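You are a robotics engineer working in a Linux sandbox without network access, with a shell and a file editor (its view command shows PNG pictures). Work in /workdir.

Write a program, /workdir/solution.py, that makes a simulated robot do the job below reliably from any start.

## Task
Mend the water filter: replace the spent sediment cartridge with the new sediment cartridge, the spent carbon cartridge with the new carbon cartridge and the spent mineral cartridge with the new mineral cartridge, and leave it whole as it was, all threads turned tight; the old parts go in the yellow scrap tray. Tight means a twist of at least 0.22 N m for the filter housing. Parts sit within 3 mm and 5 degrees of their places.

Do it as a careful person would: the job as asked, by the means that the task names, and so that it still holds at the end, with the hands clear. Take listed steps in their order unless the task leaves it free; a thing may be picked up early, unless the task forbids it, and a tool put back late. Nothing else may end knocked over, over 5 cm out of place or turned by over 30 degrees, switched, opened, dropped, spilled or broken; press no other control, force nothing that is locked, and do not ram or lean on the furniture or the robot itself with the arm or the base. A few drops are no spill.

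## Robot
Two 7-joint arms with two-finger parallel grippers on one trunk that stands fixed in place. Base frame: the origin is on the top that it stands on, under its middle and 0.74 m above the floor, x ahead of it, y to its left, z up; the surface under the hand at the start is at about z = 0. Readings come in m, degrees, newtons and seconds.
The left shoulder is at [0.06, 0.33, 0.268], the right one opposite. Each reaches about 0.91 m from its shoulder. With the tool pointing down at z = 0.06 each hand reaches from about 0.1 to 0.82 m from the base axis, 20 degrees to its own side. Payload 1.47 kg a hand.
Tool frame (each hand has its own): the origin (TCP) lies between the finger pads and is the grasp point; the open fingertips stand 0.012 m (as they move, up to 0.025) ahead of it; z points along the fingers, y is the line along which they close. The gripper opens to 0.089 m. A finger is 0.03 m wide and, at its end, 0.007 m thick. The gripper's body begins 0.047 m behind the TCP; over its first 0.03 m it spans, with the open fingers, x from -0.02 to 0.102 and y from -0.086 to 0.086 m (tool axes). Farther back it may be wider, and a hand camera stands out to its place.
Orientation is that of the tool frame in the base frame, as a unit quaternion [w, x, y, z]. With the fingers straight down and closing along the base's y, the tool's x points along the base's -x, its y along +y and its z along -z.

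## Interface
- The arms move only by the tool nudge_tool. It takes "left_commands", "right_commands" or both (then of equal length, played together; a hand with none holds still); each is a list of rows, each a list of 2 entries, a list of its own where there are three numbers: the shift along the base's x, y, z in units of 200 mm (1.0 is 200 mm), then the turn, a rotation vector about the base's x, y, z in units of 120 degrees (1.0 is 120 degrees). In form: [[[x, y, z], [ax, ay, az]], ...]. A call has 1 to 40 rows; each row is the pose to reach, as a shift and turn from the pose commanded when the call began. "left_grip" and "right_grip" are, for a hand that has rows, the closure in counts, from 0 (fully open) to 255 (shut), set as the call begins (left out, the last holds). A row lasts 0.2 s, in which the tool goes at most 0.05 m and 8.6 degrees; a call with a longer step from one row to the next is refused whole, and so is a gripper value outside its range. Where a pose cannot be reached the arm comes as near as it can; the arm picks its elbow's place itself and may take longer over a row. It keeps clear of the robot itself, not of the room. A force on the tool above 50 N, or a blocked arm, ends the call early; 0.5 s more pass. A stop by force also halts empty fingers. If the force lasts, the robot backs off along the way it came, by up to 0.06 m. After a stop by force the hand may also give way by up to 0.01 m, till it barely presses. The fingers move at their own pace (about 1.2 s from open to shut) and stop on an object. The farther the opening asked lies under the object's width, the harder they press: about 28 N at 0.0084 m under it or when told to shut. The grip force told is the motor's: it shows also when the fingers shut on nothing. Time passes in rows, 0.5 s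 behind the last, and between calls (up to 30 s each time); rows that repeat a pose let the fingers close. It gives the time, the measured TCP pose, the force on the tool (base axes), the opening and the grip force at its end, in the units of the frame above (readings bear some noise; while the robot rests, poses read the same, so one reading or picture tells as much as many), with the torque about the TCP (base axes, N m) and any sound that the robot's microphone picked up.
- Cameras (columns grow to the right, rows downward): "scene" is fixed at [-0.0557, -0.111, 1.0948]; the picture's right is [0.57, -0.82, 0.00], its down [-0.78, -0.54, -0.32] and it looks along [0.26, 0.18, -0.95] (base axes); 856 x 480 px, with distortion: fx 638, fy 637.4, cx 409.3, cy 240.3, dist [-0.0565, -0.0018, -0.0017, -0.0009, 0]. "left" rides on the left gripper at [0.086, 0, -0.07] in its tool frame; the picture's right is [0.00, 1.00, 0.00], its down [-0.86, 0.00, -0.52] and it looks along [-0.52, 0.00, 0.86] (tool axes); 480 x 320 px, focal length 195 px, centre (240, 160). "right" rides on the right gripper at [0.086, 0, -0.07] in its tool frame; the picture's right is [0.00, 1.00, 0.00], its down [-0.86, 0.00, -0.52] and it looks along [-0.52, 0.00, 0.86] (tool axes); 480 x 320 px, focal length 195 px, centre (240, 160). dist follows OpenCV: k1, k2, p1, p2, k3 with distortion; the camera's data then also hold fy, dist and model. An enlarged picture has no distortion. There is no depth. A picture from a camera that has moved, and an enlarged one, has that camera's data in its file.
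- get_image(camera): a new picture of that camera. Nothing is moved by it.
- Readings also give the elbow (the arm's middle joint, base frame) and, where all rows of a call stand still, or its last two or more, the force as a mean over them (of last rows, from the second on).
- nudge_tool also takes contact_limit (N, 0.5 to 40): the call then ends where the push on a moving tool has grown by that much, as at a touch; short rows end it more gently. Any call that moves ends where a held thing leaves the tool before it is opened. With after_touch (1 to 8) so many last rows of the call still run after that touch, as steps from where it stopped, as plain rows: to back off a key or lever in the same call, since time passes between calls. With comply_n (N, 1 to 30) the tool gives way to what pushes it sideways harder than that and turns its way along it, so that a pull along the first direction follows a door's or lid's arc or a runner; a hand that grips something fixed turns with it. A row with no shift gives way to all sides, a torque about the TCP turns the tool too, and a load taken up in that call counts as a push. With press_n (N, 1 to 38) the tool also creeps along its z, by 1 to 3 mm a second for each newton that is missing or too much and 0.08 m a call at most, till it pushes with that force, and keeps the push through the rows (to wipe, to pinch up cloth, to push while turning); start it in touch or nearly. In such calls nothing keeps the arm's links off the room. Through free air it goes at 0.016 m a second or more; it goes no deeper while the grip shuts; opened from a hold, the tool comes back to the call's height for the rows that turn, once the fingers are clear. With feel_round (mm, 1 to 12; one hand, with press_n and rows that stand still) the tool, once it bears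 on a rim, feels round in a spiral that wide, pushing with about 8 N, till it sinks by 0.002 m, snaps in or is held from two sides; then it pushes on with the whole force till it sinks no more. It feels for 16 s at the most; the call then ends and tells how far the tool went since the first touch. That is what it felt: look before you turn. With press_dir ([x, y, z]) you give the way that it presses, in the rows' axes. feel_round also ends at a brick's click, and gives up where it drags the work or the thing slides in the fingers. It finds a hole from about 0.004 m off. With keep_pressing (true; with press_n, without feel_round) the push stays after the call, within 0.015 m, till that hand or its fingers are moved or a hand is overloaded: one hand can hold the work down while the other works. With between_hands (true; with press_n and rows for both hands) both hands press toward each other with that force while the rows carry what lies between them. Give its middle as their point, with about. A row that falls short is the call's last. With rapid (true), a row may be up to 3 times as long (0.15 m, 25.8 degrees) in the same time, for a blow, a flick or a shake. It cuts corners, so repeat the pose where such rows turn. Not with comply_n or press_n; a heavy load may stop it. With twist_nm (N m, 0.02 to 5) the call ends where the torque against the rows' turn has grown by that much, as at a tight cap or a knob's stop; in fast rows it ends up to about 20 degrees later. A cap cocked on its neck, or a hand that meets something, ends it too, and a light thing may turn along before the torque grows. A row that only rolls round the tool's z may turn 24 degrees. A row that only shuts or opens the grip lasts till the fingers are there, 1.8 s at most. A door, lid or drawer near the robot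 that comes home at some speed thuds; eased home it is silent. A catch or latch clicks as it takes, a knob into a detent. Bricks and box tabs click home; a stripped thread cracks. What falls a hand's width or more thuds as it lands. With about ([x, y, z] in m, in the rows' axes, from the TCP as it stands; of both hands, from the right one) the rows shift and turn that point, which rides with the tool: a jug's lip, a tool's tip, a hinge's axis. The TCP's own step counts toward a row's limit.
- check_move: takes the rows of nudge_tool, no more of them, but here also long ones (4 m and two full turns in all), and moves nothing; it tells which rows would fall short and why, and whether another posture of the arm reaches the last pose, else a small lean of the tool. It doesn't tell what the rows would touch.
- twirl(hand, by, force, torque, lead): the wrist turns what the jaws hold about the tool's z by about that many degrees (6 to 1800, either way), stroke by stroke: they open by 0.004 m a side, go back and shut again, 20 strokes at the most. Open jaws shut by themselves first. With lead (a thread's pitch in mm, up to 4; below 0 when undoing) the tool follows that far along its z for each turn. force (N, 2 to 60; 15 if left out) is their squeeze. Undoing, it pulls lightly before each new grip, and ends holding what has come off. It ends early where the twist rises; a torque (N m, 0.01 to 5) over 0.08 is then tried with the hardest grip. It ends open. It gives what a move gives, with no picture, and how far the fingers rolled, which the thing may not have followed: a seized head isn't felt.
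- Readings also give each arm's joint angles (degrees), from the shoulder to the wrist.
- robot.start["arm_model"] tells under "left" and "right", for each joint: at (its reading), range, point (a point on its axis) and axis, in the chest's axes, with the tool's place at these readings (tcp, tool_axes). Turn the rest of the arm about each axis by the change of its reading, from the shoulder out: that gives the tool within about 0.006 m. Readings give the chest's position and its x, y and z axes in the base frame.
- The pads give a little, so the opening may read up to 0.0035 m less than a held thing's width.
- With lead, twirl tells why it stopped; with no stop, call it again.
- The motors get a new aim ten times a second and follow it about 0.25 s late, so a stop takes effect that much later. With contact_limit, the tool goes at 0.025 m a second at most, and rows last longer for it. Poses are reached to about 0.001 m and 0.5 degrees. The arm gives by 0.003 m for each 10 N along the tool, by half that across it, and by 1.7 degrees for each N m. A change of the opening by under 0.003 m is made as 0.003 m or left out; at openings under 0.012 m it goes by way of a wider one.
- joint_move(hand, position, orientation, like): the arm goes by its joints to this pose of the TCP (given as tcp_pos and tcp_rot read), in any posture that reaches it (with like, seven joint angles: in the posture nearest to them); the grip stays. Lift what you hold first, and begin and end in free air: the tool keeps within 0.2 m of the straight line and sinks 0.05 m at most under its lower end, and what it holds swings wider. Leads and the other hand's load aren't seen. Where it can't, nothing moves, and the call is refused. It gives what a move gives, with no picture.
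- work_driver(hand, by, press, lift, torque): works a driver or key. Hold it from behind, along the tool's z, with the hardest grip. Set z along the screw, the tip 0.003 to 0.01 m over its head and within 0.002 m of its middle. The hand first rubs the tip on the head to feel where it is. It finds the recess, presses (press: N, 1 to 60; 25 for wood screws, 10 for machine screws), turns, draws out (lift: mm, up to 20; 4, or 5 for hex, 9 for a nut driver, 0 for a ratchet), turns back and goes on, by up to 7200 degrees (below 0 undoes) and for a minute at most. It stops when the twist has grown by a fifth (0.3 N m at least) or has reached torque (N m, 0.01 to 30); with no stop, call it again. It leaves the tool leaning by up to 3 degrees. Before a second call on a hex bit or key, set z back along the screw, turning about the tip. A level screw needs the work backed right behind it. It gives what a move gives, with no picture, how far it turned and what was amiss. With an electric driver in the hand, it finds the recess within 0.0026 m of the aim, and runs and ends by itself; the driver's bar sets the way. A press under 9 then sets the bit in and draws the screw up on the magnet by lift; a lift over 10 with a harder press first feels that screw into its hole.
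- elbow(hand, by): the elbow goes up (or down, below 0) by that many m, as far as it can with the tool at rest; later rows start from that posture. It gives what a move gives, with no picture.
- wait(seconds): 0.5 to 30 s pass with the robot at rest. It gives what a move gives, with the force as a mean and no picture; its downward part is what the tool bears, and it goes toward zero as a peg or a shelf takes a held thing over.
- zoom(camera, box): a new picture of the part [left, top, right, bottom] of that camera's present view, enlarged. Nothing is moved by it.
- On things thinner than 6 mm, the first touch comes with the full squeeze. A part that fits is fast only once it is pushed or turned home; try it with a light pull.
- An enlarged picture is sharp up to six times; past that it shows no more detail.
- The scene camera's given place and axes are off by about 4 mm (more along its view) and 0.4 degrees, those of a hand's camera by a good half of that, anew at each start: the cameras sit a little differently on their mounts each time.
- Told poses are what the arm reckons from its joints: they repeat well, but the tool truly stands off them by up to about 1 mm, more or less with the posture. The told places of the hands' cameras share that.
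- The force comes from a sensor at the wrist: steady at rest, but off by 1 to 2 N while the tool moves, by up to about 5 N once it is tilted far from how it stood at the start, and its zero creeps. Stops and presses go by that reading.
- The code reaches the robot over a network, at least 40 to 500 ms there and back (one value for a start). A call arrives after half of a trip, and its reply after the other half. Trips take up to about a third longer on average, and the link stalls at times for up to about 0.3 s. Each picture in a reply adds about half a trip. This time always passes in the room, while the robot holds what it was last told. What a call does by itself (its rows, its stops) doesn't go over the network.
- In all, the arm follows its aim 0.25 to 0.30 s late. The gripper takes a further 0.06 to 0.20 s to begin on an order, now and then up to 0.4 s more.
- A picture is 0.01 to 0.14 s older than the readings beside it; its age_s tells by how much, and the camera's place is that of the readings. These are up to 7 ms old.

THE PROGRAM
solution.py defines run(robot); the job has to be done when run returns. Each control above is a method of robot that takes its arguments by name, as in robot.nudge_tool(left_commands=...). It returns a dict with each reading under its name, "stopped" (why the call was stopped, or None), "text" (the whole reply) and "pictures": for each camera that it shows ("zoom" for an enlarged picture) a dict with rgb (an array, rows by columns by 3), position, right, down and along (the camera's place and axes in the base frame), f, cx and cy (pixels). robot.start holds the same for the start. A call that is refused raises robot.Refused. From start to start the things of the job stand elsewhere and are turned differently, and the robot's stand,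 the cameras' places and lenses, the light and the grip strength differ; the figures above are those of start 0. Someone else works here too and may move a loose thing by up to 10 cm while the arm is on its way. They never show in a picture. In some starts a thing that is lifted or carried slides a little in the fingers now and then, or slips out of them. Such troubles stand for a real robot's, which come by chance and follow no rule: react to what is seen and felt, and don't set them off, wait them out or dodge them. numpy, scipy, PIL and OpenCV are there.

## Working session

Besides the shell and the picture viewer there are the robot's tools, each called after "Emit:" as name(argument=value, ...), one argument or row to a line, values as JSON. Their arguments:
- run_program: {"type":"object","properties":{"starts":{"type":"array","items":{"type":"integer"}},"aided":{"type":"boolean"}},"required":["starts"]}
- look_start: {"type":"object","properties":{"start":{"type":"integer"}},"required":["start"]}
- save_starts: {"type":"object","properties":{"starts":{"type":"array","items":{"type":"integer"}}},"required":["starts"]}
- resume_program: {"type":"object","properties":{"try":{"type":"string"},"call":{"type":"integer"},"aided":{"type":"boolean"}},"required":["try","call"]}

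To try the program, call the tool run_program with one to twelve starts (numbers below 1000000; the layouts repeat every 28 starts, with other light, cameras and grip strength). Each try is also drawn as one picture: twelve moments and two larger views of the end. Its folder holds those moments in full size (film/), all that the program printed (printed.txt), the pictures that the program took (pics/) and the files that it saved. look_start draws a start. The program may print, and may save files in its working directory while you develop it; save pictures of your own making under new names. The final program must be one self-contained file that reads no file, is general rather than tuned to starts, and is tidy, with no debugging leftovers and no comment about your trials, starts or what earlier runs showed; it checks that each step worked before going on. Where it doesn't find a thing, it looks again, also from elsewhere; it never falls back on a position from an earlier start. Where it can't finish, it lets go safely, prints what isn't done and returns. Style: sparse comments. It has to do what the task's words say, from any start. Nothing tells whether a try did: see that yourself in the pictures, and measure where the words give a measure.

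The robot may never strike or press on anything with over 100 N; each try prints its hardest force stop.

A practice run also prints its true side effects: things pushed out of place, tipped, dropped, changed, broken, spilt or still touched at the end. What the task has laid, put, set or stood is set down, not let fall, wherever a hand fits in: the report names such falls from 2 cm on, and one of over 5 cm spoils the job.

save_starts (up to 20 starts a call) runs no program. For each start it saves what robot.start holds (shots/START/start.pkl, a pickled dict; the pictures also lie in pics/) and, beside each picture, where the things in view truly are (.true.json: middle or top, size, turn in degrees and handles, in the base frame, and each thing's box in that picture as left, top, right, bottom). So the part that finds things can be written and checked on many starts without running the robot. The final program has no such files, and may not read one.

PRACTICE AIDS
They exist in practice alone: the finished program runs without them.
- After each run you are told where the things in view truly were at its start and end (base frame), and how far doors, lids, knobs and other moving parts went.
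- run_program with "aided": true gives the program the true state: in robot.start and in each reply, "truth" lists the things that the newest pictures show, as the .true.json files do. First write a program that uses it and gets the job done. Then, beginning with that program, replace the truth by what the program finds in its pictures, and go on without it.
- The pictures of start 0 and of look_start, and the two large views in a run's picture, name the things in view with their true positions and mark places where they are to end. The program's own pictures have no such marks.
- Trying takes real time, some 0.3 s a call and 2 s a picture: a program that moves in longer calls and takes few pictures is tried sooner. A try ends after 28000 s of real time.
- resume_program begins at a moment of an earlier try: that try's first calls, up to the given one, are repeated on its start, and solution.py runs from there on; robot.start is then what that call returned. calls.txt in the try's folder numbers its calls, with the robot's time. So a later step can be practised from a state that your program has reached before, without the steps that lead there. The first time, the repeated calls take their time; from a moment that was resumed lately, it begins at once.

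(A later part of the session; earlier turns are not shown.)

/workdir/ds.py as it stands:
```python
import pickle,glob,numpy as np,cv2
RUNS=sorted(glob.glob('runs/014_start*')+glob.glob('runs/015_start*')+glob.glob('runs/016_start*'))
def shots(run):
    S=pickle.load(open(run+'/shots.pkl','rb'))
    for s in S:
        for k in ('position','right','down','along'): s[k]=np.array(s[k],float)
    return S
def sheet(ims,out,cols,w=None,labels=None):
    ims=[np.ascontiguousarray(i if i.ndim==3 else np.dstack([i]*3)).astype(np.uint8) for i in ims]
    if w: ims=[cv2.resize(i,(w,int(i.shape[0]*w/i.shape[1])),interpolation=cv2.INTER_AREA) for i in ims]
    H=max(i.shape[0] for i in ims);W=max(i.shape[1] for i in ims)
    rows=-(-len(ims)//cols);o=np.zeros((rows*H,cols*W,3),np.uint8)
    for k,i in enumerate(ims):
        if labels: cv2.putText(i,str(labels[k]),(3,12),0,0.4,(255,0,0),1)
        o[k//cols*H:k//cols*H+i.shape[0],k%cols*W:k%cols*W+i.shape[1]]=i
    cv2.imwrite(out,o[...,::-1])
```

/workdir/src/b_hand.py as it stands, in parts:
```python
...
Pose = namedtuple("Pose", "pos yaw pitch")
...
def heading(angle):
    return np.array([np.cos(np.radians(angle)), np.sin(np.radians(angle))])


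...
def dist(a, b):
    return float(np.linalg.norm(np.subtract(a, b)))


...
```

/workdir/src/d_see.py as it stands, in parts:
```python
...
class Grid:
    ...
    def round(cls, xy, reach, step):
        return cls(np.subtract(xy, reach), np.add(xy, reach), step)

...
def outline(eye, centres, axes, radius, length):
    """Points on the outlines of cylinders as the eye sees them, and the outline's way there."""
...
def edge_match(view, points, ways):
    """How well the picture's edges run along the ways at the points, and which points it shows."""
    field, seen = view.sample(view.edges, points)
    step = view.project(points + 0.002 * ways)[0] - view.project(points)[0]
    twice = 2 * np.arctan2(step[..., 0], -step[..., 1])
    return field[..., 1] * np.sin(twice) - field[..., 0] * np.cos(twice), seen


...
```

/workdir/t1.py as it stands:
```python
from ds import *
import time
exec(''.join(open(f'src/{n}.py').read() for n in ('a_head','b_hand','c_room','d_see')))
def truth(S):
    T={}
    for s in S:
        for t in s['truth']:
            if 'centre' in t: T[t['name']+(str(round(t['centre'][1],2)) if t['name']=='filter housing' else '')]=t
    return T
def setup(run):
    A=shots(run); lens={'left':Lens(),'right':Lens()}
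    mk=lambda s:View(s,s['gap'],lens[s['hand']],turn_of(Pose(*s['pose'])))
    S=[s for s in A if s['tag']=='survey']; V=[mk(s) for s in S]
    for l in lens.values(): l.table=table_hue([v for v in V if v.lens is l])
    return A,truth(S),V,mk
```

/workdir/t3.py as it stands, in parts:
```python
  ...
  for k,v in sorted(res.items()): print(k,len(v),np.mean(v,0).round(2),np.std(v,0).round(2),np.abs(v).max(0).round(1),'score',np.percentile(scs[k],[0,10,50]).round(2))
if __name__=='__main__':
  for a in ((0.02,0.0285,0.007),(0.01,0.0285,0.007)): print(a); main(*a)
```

```bash
cd /workdir; cat > t7.py <<'E'
from t1 import *
def held(view,p,shape,dxs,slides,tilts):
    tr=np.array(list(product(dxs,slides,tilts)))
    ahead=np.append(-heading(p.yaw),0.0); side=np.cross(ahead,UP)
    a=np.radians(tr[:,2:]); axes=np.cos(a)*UP+np.sin(a)*ahead
    tops=p.pos+tr[:,:1]*ahead+(shape.depth-tr[:,1:2])*axes
    pts,ways=outline(view.eye,tops-shape.height/2*axes,axes,shape.radius,shape.height)
    ang=np.radians(np.arange(5,360,15))[:,None]; u=np.cross(side,axes)[:,None]
    P=[pts[:,9:18]]+[tops[:,None]+r*(np.cos(ang)*u+np.sin(ang)*side) for r in shape.rings]
    W=[ways[:,9:18]]+[np.cos(ang)*side-np.sin(ang)*u for r in shape.rings]
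    sc=np.mean([edge_match(view,a,b)[0].mean(1) for a,b in zip(P,W)],0)
    near=np.maximum(sc-sc.max()+0.03,0)
    return sc.max(),near@tr/near.sum()
if __name__=='__main__':
  R={}
  for run in RUNS:
    A,T,V,mk=setup(run); name=None
    for s in A:
        if s['tag'].startswith('hover '): name=s['tag'][6:]; ref=None
        if s['tag'] in('lifted','carried','low'):
            p=Pose(*s['pose']); shape=HOUSING if 'hous' in name else CARTRIDGE
            c=[t for t in s['truth'] if t['name']==name and 'centre' in t]
            if not c or s['gap']<0.035: continue
            t=min(c,key=lambda t:dist(t['centre'],p.pos)); ts=p.pos[2]+shape.depth-shape.height/2-t['centre'][2]
            sc,e=held(mk(s),p,shape,np.arange(-0.007,0.0071,0.001),np.arange(-0.008,0.03,0.001),np.arange(-8,8.1,1))
            e=e*[1000,1000,1]-[0,ts*1000,0]
            k=' '.join(name.split()[:2])
            if ref is None: ref=e; R.setdefault(k+' abs',[]).append([*e,sc])
            else:
                R.setdefault(k+' rel',[]).append([*(e-ref),sc])
                if np.abs(e-ref).max()>2.5 or ts>0.004: print(run,name,s['tag'],round(ts,4),(e-ref).round(1),round(sc,2))
  for k,v in sorted(R.items()): v=np.array(v); print(k,len(v),v.mean(0).round(1),v.std(0).round(1),np.abs(v).max(0).round(1)[:3],v[:,3].min().round(2))
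E
python3 t7.py
```

```text
runs/014_start2 filter housing carried -0.0011 [-1.5 -2.7 -3.8] 0.78
runs/014_start2 filter housing low -0.0009 [-3.1 -1.8 -2.4] 0.72
runs/014_start2 new sediment cartridge low -0.0003 [ 3.8 -0.8 -8.1] 0.57
runs/014_start2 filter housing low -0.001 [-3.   2.3  3. ] 0.75
runs/014_start2 spent carbon cartridge carried 0.0003 [-2.9  1.2 -1.8] 0.76
runs/014_start2 spent carbon cartridge low 0.0 [-4.   1.6 -1.9] 0.8
runs/014_start2 filter housing carried -0.0007 [-2.4  1.1  3. ] 0.77
runs/014_start2 filter housing carried -0.0012 [ 3.1 -1.8 -1.6] 0.74
runs/014_start2 spent mineral cartridge carried -0.0003 [-5.6  3.9 -2.9] 0.76
runs/014_start2 filter housing carried 0.0001 [-2.9  1.5  4. ] 0.75
runs/014_start2 filter housing low -0.0007 [-2.9  2.3  3. ] 0.85
runs/014_start4 new sediment cartridge carried -0.0011 [ 5.3 -3.   4.7] 0.66
runs/014_start4 filter housing carried -0.0008 [ 2.8 -0.8  1.8] 0.61
runs/014_start4 filter housing carried -0.0017 [-3.6  2.   0.7] 0.6
runs/014_start4 filter housing low -0.0011 [-5.6  1.9  0.3] 0.73
runs/014_start4 filter housing carried -0.0011 [-3.4  2.   1.5] 0.62
runs/014_start4 filter housing low -0.0014 [-4.   2.5  1.5] 0.71
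runs/014_start4 new mineral cartridge low 0.0002 [ 4.  -0.1 -5.1] 0.7
runs/015_start0 new sediment cartridge low 0.0005 [-2.4  1.1 -2.7] 0.5
runs/015_start20 new sediment cartridge carried -0.0004 [ 3.3 -7.5  0.8] 0.42
runs/015_start20 new sediment cartridge low -0.001 [-0.3  3.   0.7] 0.37
runs/015_start20 new carbon cartridge carried 0.0002 [-2.9  1.1  0.7] 0.62
runs/015_start20 new mineral cartridge carried -0.0004 [-3.5 -0.8 -0.7] 0.47
runs/015_start20 new mineral cartridge low -0.0001 [-5.9  0.3 -3.6] 0.61
runs/015_start21 new sediment cartridge low -0.0001 [ 3.6 -2.4  0.4] 0.53
runs/015_start21 new carbon cartridge carried 0.0001 [-4.1 -2.5 -2.8] 0.46
runs/015_start21 new carbon cartridge low -0.0001 [ 0.7 -5.3 -0.5] 0.51
runs/015_start21 new mineral cartridge carried 0.0004 [-5.6 -3.4 -2.6] 0.52
runs/015_start21 new mineral cartridge low 0.0002 [-0.9 -5.3 -2.5] 0.56
runs/015_start22 new sediment cartridge low 0.0002 [-4.9  3.  -2.4] 0.68
runs/015_start22 new carbon cartridge carried 0.0004 [-4.3  3.2 -1.7] 0.87
runs/015_start23 new sediment cartridge carried 0.0001 [3.1 8.  2.9] 0.35
runs/015_start24 new sediment cartridge low 0.0007 [ 5.  -3.6  1.3] 0.48
runs/016_start1 filter housing low -0.0011 [ 5.7 -0.3  3.1] 0.62
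runs/016_start1 spent sediment cartridge carried -0.0001 [ 3.5 -1.7  2.5] 0.69
runs/016_start1 spent sediment cartridge low 0.0001 [ 4.1 -2.2  2.6] 0.71
runs/016_start1 new sediment cartridge carried -0.0004 [ 1.6 -3.8 -0.1] 0.54
runs/016_start1 new sediment cartridge low -0.0005 [11.5 -9.7 -3.9] 0.59
runs/016_start1 filter housing carried 0.0001 [-6.4 -3.3 -7.4] 0.7
runs/016_start1 filter housing low -0.0001 [-5.9 -2.6 -5.9] 0.7
runs/016_start1 filter housing carried -0.0013 [-10.6   2.1  -8.7] 0.75
runs/016_start1 filter housing low -0.0005 [-11.3   3.1  -6.2] 0.64
runs/016_start1 filter housing carried 0.0 [-5.7  2.3 -2.7] 0.66
runs/016_start1 filter housing low -0.0001 [-7.   3.1 -0.4] 0.69
runs/016_start1 filter housing carried -0.0018 [ 3.  -2.5 -0.4] 0.72
runs/016_start1 filter housing low -0.0009 [ 1.7 -2.5 -0.8] 0.73
runs/016_start1 new mineral cartridge low -0.0 [ 3.7 -0.7 -7.7] 0.68
runs/016_start10 filter housing carried -0.0011 [-8.5 13.9 -3.2] 0.58
runs/016_start10 filter housing low -0.0008 [ 1.4 -7.3  3.1] 0.59
runs/016_start10 new sediment cartridge carried -0.0004 [7.5 6.5 6.5] 0.35
runs/016_start10 new sediment cartridge low -0.0004 [12.8 -6.7 -5.3] 0.55
runs/016_start10 filter housing carried 0.0002 [  8.5 -23.6   1.2] 0.63
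runs/016_start10 filter housing low 0.0001 [  6.3 -22.    0.3] 0.5
runs/016_start10 filter housing carried -0.0011 [-0.8 -5.3 -3.1] 0.59
runs/016_start10 filter housing low -0.0009 [ 0.3 -5.6  1.4] 0.59
runs/016_start10 new carbon cartridge carried -0.0002 [-6.   2.5 -0.2] 0.54
runs/016_start10 new carbon cartridge low -0.0001 [-5.8  2.  -0.1] 0.51
runs/016_start10 filter housing carried 0.0005 [-1.7 13.3  1. ] 0.54
runs/016_start10 filter housing low -0.0005 [-4.1  5.3  1.3] 0.51
runs/016_start10 filter housing carried -0.0014 [2.8 6.9 1.3] 0.66
runs/016_start10 spent mineral cartridge carried -0.0001 [ 2.7 -0.5  0.2] 0.77
runs/016_start10 filter housing carried -0.0006 [  2.3 -16.9   0.5] 0.5
runs/016_start10 filter housing low 0.0005 [  3.7 -13.    3. ] 0.44
runs/016_start11 filter housing carried -0.0016 [-10.    3.4  -8.2] 0.73
runs/016_start11 filter housing low -0.0007 [-2.6  0.7 -4.3] 0.65
runs/016_start11 spent sediment cartridge carried 0.0006 [-4.4  2.2 -2.4] 0.51
runs/016_start11 new sediment cartridge low -0.0001 [ 5.5 -3.3 -3.4] 0.62
runs/016_start11 spent carbon cartridge carried -0.0001 [-3.7  1.7 -2.9] 0.56
runs/016_start11 filter housing carried 0.0004 [7.1 0.7 4.2] 0.59
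runs/016_start11 filter housing carried -0.0012 [-3.7  1.8 -4.7] 0.81
runs/016_start11 filter housing low -0.0013 [-3.   1.  -4.4] 0.7
runs/016_start11 spent mineral cartridge low -0.0001 [-3.7  1.6 -1.2] 0.66
runs/016_start11 new mineral cartridge carried -0.0004 [-2.4  2.8 -1.1] 0.79
runs/016_start11 filter housing carried 0.0 [10.2 -2.6  5.3] 0.67
runs/016_start12 filter housing carried -0.0011 [ 8.6 -1.7  0.4] 0.73
runs/016_start12 filter housing low -0.0017 [ 3.  -1.   1.5] 0.74
runs/016_start12 spent sediment cartridge carried -0.0001 [-4.4  3.4 -1.4] 0.65
runs/016_start12 new sediment cartridge carried -0.0004 [-3.7  3.1 -1.1] 0.63
runs/016_start12 new sediment cartridge low 0.0002 [-5.4  2.9 -2.3] 0.62
runs/016_start12 filter housing low -0.0003 [-1.9  6.7  2.7] 0.62
runs/016_start12 filter housing carried -0.0016 [5.6 0.4 1.7] 0.72
runs/016_start12 filter housing low -0.0012 [1.4 0.4 3.4] 0.72
runs/016_start12 filter housing carried -0.0003 [-7.6  1.2 -2.1] 0.66
runs/016_start12 filter housing low -0.0001 [-9.7  2.4 -0.9] 0.75
runs/016_start12 filter housing carried -0.0011 [ 3.8 -1.6 -1.8] 0.75
runs/016_start12 spent mineral cartridge carried 0.0 [-4.1  2.1 -1.5] 0.69
runs/016_start12 spent mineral cartridge low -0.0002 [-4.3  2.9 -1.7] 0.58
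runs/016_start12 filter housing carried -0.0002 [-2.6  1.4 -0.7] 0.8
runs/016_start12 filter housing low 0.0006 [-4.   1.2  0.2] 0.76
runs/016_start13 new sediment cartridge low 0.0003 [ 2.3 -2.4 -3.9] 0.67
runs/016_start13 filter housing carried -0.0011 [-2.8  2.8 -2.6] 0.8
runs/016_start13 filter housing low -0.0006 [-3.1  2.1 -3.8] 0.7
runs/016_start14 new sediment cartridge low 0.0002 [ 4.7 -3.9 -1.2] 0.66
runs/016_start15 filter housing carried -0.001 [7.9 2.2 4. ] 0.64
runs/016_start15 filter housing low -0.0008 [5.4 3.5 3.2] 0.5
runs/016_start15 spent sediment cartridge carried 0.0003 [ 5.6 -3.7  2.2] 0.55
runs/016_start15 spent sediment cartridge low 0.0005 [ 2.7 -1.3  1. ] 0.55
runs/016_start15 new sediment cartridge carried -0.0002 [-8.1  5.4 -2. ] 0.48
runs/016_start15 new sediment cartridge low -0.0004 [ 0.5  0.9 -8.3] 0.5
runs/016_start15 filter housing carried 0.0002 [-4.1 -0.7 -2.3] 0.51
runs/016_start15 filter housing low -0.0003 [-4.9  1.5 -2.6] 0.43
runs/016_start15 filter housing carried -0.0001 [-1.5 -4.3 -0.3] 0.48
runs/016_start15 filter housing low -0.0002 [-6.9 -2.  -1.7] 0.59
runs/016_start15 filter housing low 0.0006 [ 2.2 12.2  3.4] 0.55
runs/016_start15 filter housing carried 0.0001 [ 5.1 -4.7  0.3] 0.46
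runs/016_start15 filter housing low 0.0 [-4.4 15.7  1.2] 0.54
runs/016_start17 filter housing carried -0.0011 [ 5.  -3.6 -0.5] 0.75
runs/016_start17 filter housing low -0.0018 [ 3.1 -2.7 -1.4] 0.72
runs/016_start17 new sediment cartridge carried 0.0002 [ 3.5 -1.4  2.1] 0.52
runs/016_start17 new sediment cartridge low -0.0 [ 9.3 -1.9 -4.6] 0.63
runs/016_start17 filter housing carried 0.0048 [-4.4  2.1 -1.2] 0.73
runs/016_start17 filter housing low 0.0051 [-3.6 12.5  0.4] 0.57
runs/016_start17 filter housing carried 0.0131 [-0.   0.3  2.6] 0.75
runs/016_start17 filter housing low 0.0122 [ 8.7 -2.   7.5] 0.66
runs/016_start17 filter housing carried 0.0005 [-6.1  2.7 -0.3] 0.74
runs/016_start17 filter housing carried -0.0016 [-4.4  1.6 -5.8] 0.82
runs/016_start17 filter housing low -0.0006 [-6.9  2.1 -2.4] 0.79
runs/016_start18 filter housing carried -0.0013 [8.  4.3 3.6] 0.67
runs/016_start3 filter housing carried -0.0011 [ -3.8 -10.6  -8. ] 0.75
runs/016_start3 filter housing low -0.0014 [-1.3 -9.4 -2.3] 0.67
runs/016_start3 filter housing low 0.0 [ 9.3 -1.6  8.4] 0.68
runs/016_start3 filter housing low -0.0012 [11.  -1.7  8.7] 0.65
runs/016_start3 spent carbon cartridge carried -0.0006 [-2.9  2.7 -1.4] 0.8
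runs/016_start3 filter housing carried -0.0017 [-8.9  4.7 -6. ] 0.85
runs/016_start8 spent sediment cartridge low -0.0005 [ 2.6 -0.9  0.9] 0.77
runs/016_start8 new sediment cartridge low 0.0002 [ 6.  -3.8 -7.1] 0.65
runs/016_start8 filter housing carried -0.0014 [ 4.3 -2.5 -2.4] 0.74
runs/016_start8 new carbon cartridge carried -0.0005 [-4.6  2.  -1.4] 0.89
runs/016_start8 new carbon cartridge low 0.0001 [-2.6  0.4 -1.3] 0.88
runs/016_start8 filter housing carried -0.0008 [-3.6  0.7 -2.6] 0.7
runs/016_start8 filter housing low -0.001 [-6.4  2.3 -0.6] 0.69
runs/016_start8 spent mineral cartridge carried -0.0006 [-2.5  1.8 -1.3] 0.68
runs/016_start8 filter housing low 0.0007 [-4.   2.6  3. ] 0.78
runs/016_start9 spent sediment cartridge low -0.0003 [ 3.1 -1.1  0.8] 0.88
runs/016_start9 new sediment cartridge low 0.0004 [ 2.8 -2.2 -0.2] 0.74
runs/016_start9 new carbon cartridge carried 0.0003 [-3.5  1.5 -1.4] 0.89
runs/016_start9 filter housing low -0.0001 [-2.6  1.3  3.3] 0.84
filter housing abs 72 [-2.7  4.4  1.   0.7] [3.2 3.9 2.1 0.1] [ 7.  22.4  7.7] 0.55
filter housing rel 143 [-0.6  0.1 -0.1  0.7] [4.1 4.8 2.8 0.1] [11.3 23.6  8.7] 0.43
new carbon abs 18 [0.4 1.7 1.1 0.7] [2.3 3.  0.9 0.1] [4.8 9.2 3.5] 0.43
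new carbon rel 35 [-1.2  0.1 -0.3  0.7] [2.  1.6 0.8 0.1] [6.  5.3 2.8] 0.46
new mineral abs 16 [0.  2.1 1.  0.7] [1.8 3.  1.  0.1] [5.2 7.7 3.9] 0.49
new mineral rel 32 [-0.3 -0.2 -0.8  0.7] [2.1 1.4 1.8 0.1] [5.9 5.3 7.7] 0.47
new sediment abs 22 [-1.9  2.4 -0.4  0.6] [3.5 3.6 1.3 0.1] [ 6.1 10.5  3.7] 0.33
new sediment rel 43 [ 1.6 -0.6 -0.8  0.6] [4.1 3.3 2.9 0.1] [12.8  9.7  8.3] 0.35
spent carbon abs 13 [-0.2  1.9  1.1  0.7] [1.5 2.5 0.6 0.1] [2.5 6.3 2. ] 0.58
spent carbon rel 25 [-0.8  0.5 -0.7  0.8] [1.4 0.9 1.  0.1] [4.  2.7 2.9] 0.56
spent mineral abs 10 [0.1 1.6 1.1 0.8] [1.2 1.4 0.6 0.1] [2.  4.7 2. ] 0.55
spent mineral rel 20 [-1.4  0.8 -0.8  0.8] [2.  1.2 0.9 0.1] [5.6 3.9 2.9] 0.56
spent sediment abs 14 [-1.6  2.1  0.6  0.8] [2.  2.4 0.8 0.1] [5.1 7.2 1.5] 0.6
spent sediment rel 28 [0.1 0.1 0.1 0.8] [2.4 1.4 1.2 0.1] [5.6 3.7 2.6] 0.51
```

```bash
cd /workdir; cat > t7.py <<'E'
from t1 import *
def profile(view,p,shape,slides):
    angles=np.arange(0,360,7.5)
    ways=np.array([[*heading(a+90),0] for a in angles]); out=np.array([[*heading(a),0] for a in angles])
    far=out[:,:2]@heading(p.yaw)>0.3
    tops=(p.pos+(shape.depth-slides[:,None])*UP)[:,None]
    return np.mean([edge_match(view,tops+r*out[k],ways[k])[0].mean(1) for r,k in zip(shape.rings,(far,slice(None)))],0)
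def est(view,p,shape):
    sl=np.arange(-0.012,0.03,0.0005); sc=profile(view,p,shape,sl); near=np.maximum(sc-0.9*sc.max(),0)
    return sc.max(),near@sl/near.sum()
R={};bad=[]
for run in RUNS:
    A,T,V,mk=setup(run); name=None
    for s in A:
        if s['tag'].startswith('hover '): name=s['tag'][6:]; ref=None
        if s['tag'] in('lifted','carried','low'):
            p=Pose(*s['pose']); shape=HOUSING if 'hous' in name else CARTRIDGE
            c=[t for t in s['truth'] if t['name']==name and 'centre' in t]
            if not c or s['gap']<0.035: continue
            t=min(c,key=lambda t:dist(t['centre'],p.pos)); ts=p.pos[2]+shape.depth-shape.height/2-t['centre'][2]
            v=mk(s); sc,e=est(v,p,shape); e=(e-ts)*1000
            k=' '.join(name.split()[:2])
            if ref is None: ref=e; R.setdefault(k+' abs',[]).append([e,sc])
            else:
                R.setdefault(k+' rel',[]).append([e-ref,sc])
                if abs(e-ref)>3 or ts>0.004: bad.append(f"{run[5:]} {k} {s['tag']} {ts:.3f} {e-ref:.1f} {sc:.2f}")
print(len(bad),*bad[:14],sep='\n')
for k,v in sorted(R.items()): v=np.array(v); print(k,len(v),v.mean(0).round(2),v[:,0].std().round(1),np.abs(v[:,0]).max().round(1),v[:,1].min().round(2))
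E
python3 t7.py
```

```text
10
015_start20 new sediment carried -0.000 -4.1 0.29
015_start20 new sediment low -0.001 -8.2 0.31
016_start10 filter housing carried -0.001 -4.6 0.30
016_start10 filter housing low -0.001 -4.7 0.31
016_start10 new sediment carried -0.000 -6.7 0.27
016_start10 new sediment low -0.000 -7.2 0.33
016_start17 filter housing carried 0.005 0.0 0.80
016_start17 filter housing low 0.005 -0.4 0.71
016_start17 filter housing carried 0.013 -0.7 0.60
016_start17 filter housing low 0.012 0.0 0.39
filter housing abs 72 [1.78 0.71] 2.3 6.0 0.23
filter housing rel 143 [-0.03  0.7 ] 0.9 4.7 0.24
new carbon abs 18 [1.66 0.67] 2.6 6.3 0.33
new carbon rel 35 [-0.12  0.69] 0.6 1.4 0.37
new mineral abs 16 [1.67 0.68] 2.2 5.7 0.41
new mineral rel 32 [0.06 0.7 ] 0.7 1.6 0.5
new sediment abs 22 [1.68 0.47] 2.5 6.3 0.19
new sediment rel 43 [-0.67  0.5 ] 2.0 8.2 0.27
spent carbon abs 13 [1.79 0.77] 2.1 5.2 0.64
spent carbon rel 25 [-0.14  0.72] 0.7 1.4 0.46
spent mineral abs 10 [1.65 0.75] 1.7 5.0 0.59
spent mineral rel 20 [-0.06  0.73] 0.5 0.9 0.46
spent sediment abs 14 [1.28 0.74] 1.8 5.1 0.52
spent sediment rel 28 [0.11 0.72] 0.5 1.1 0.43
```

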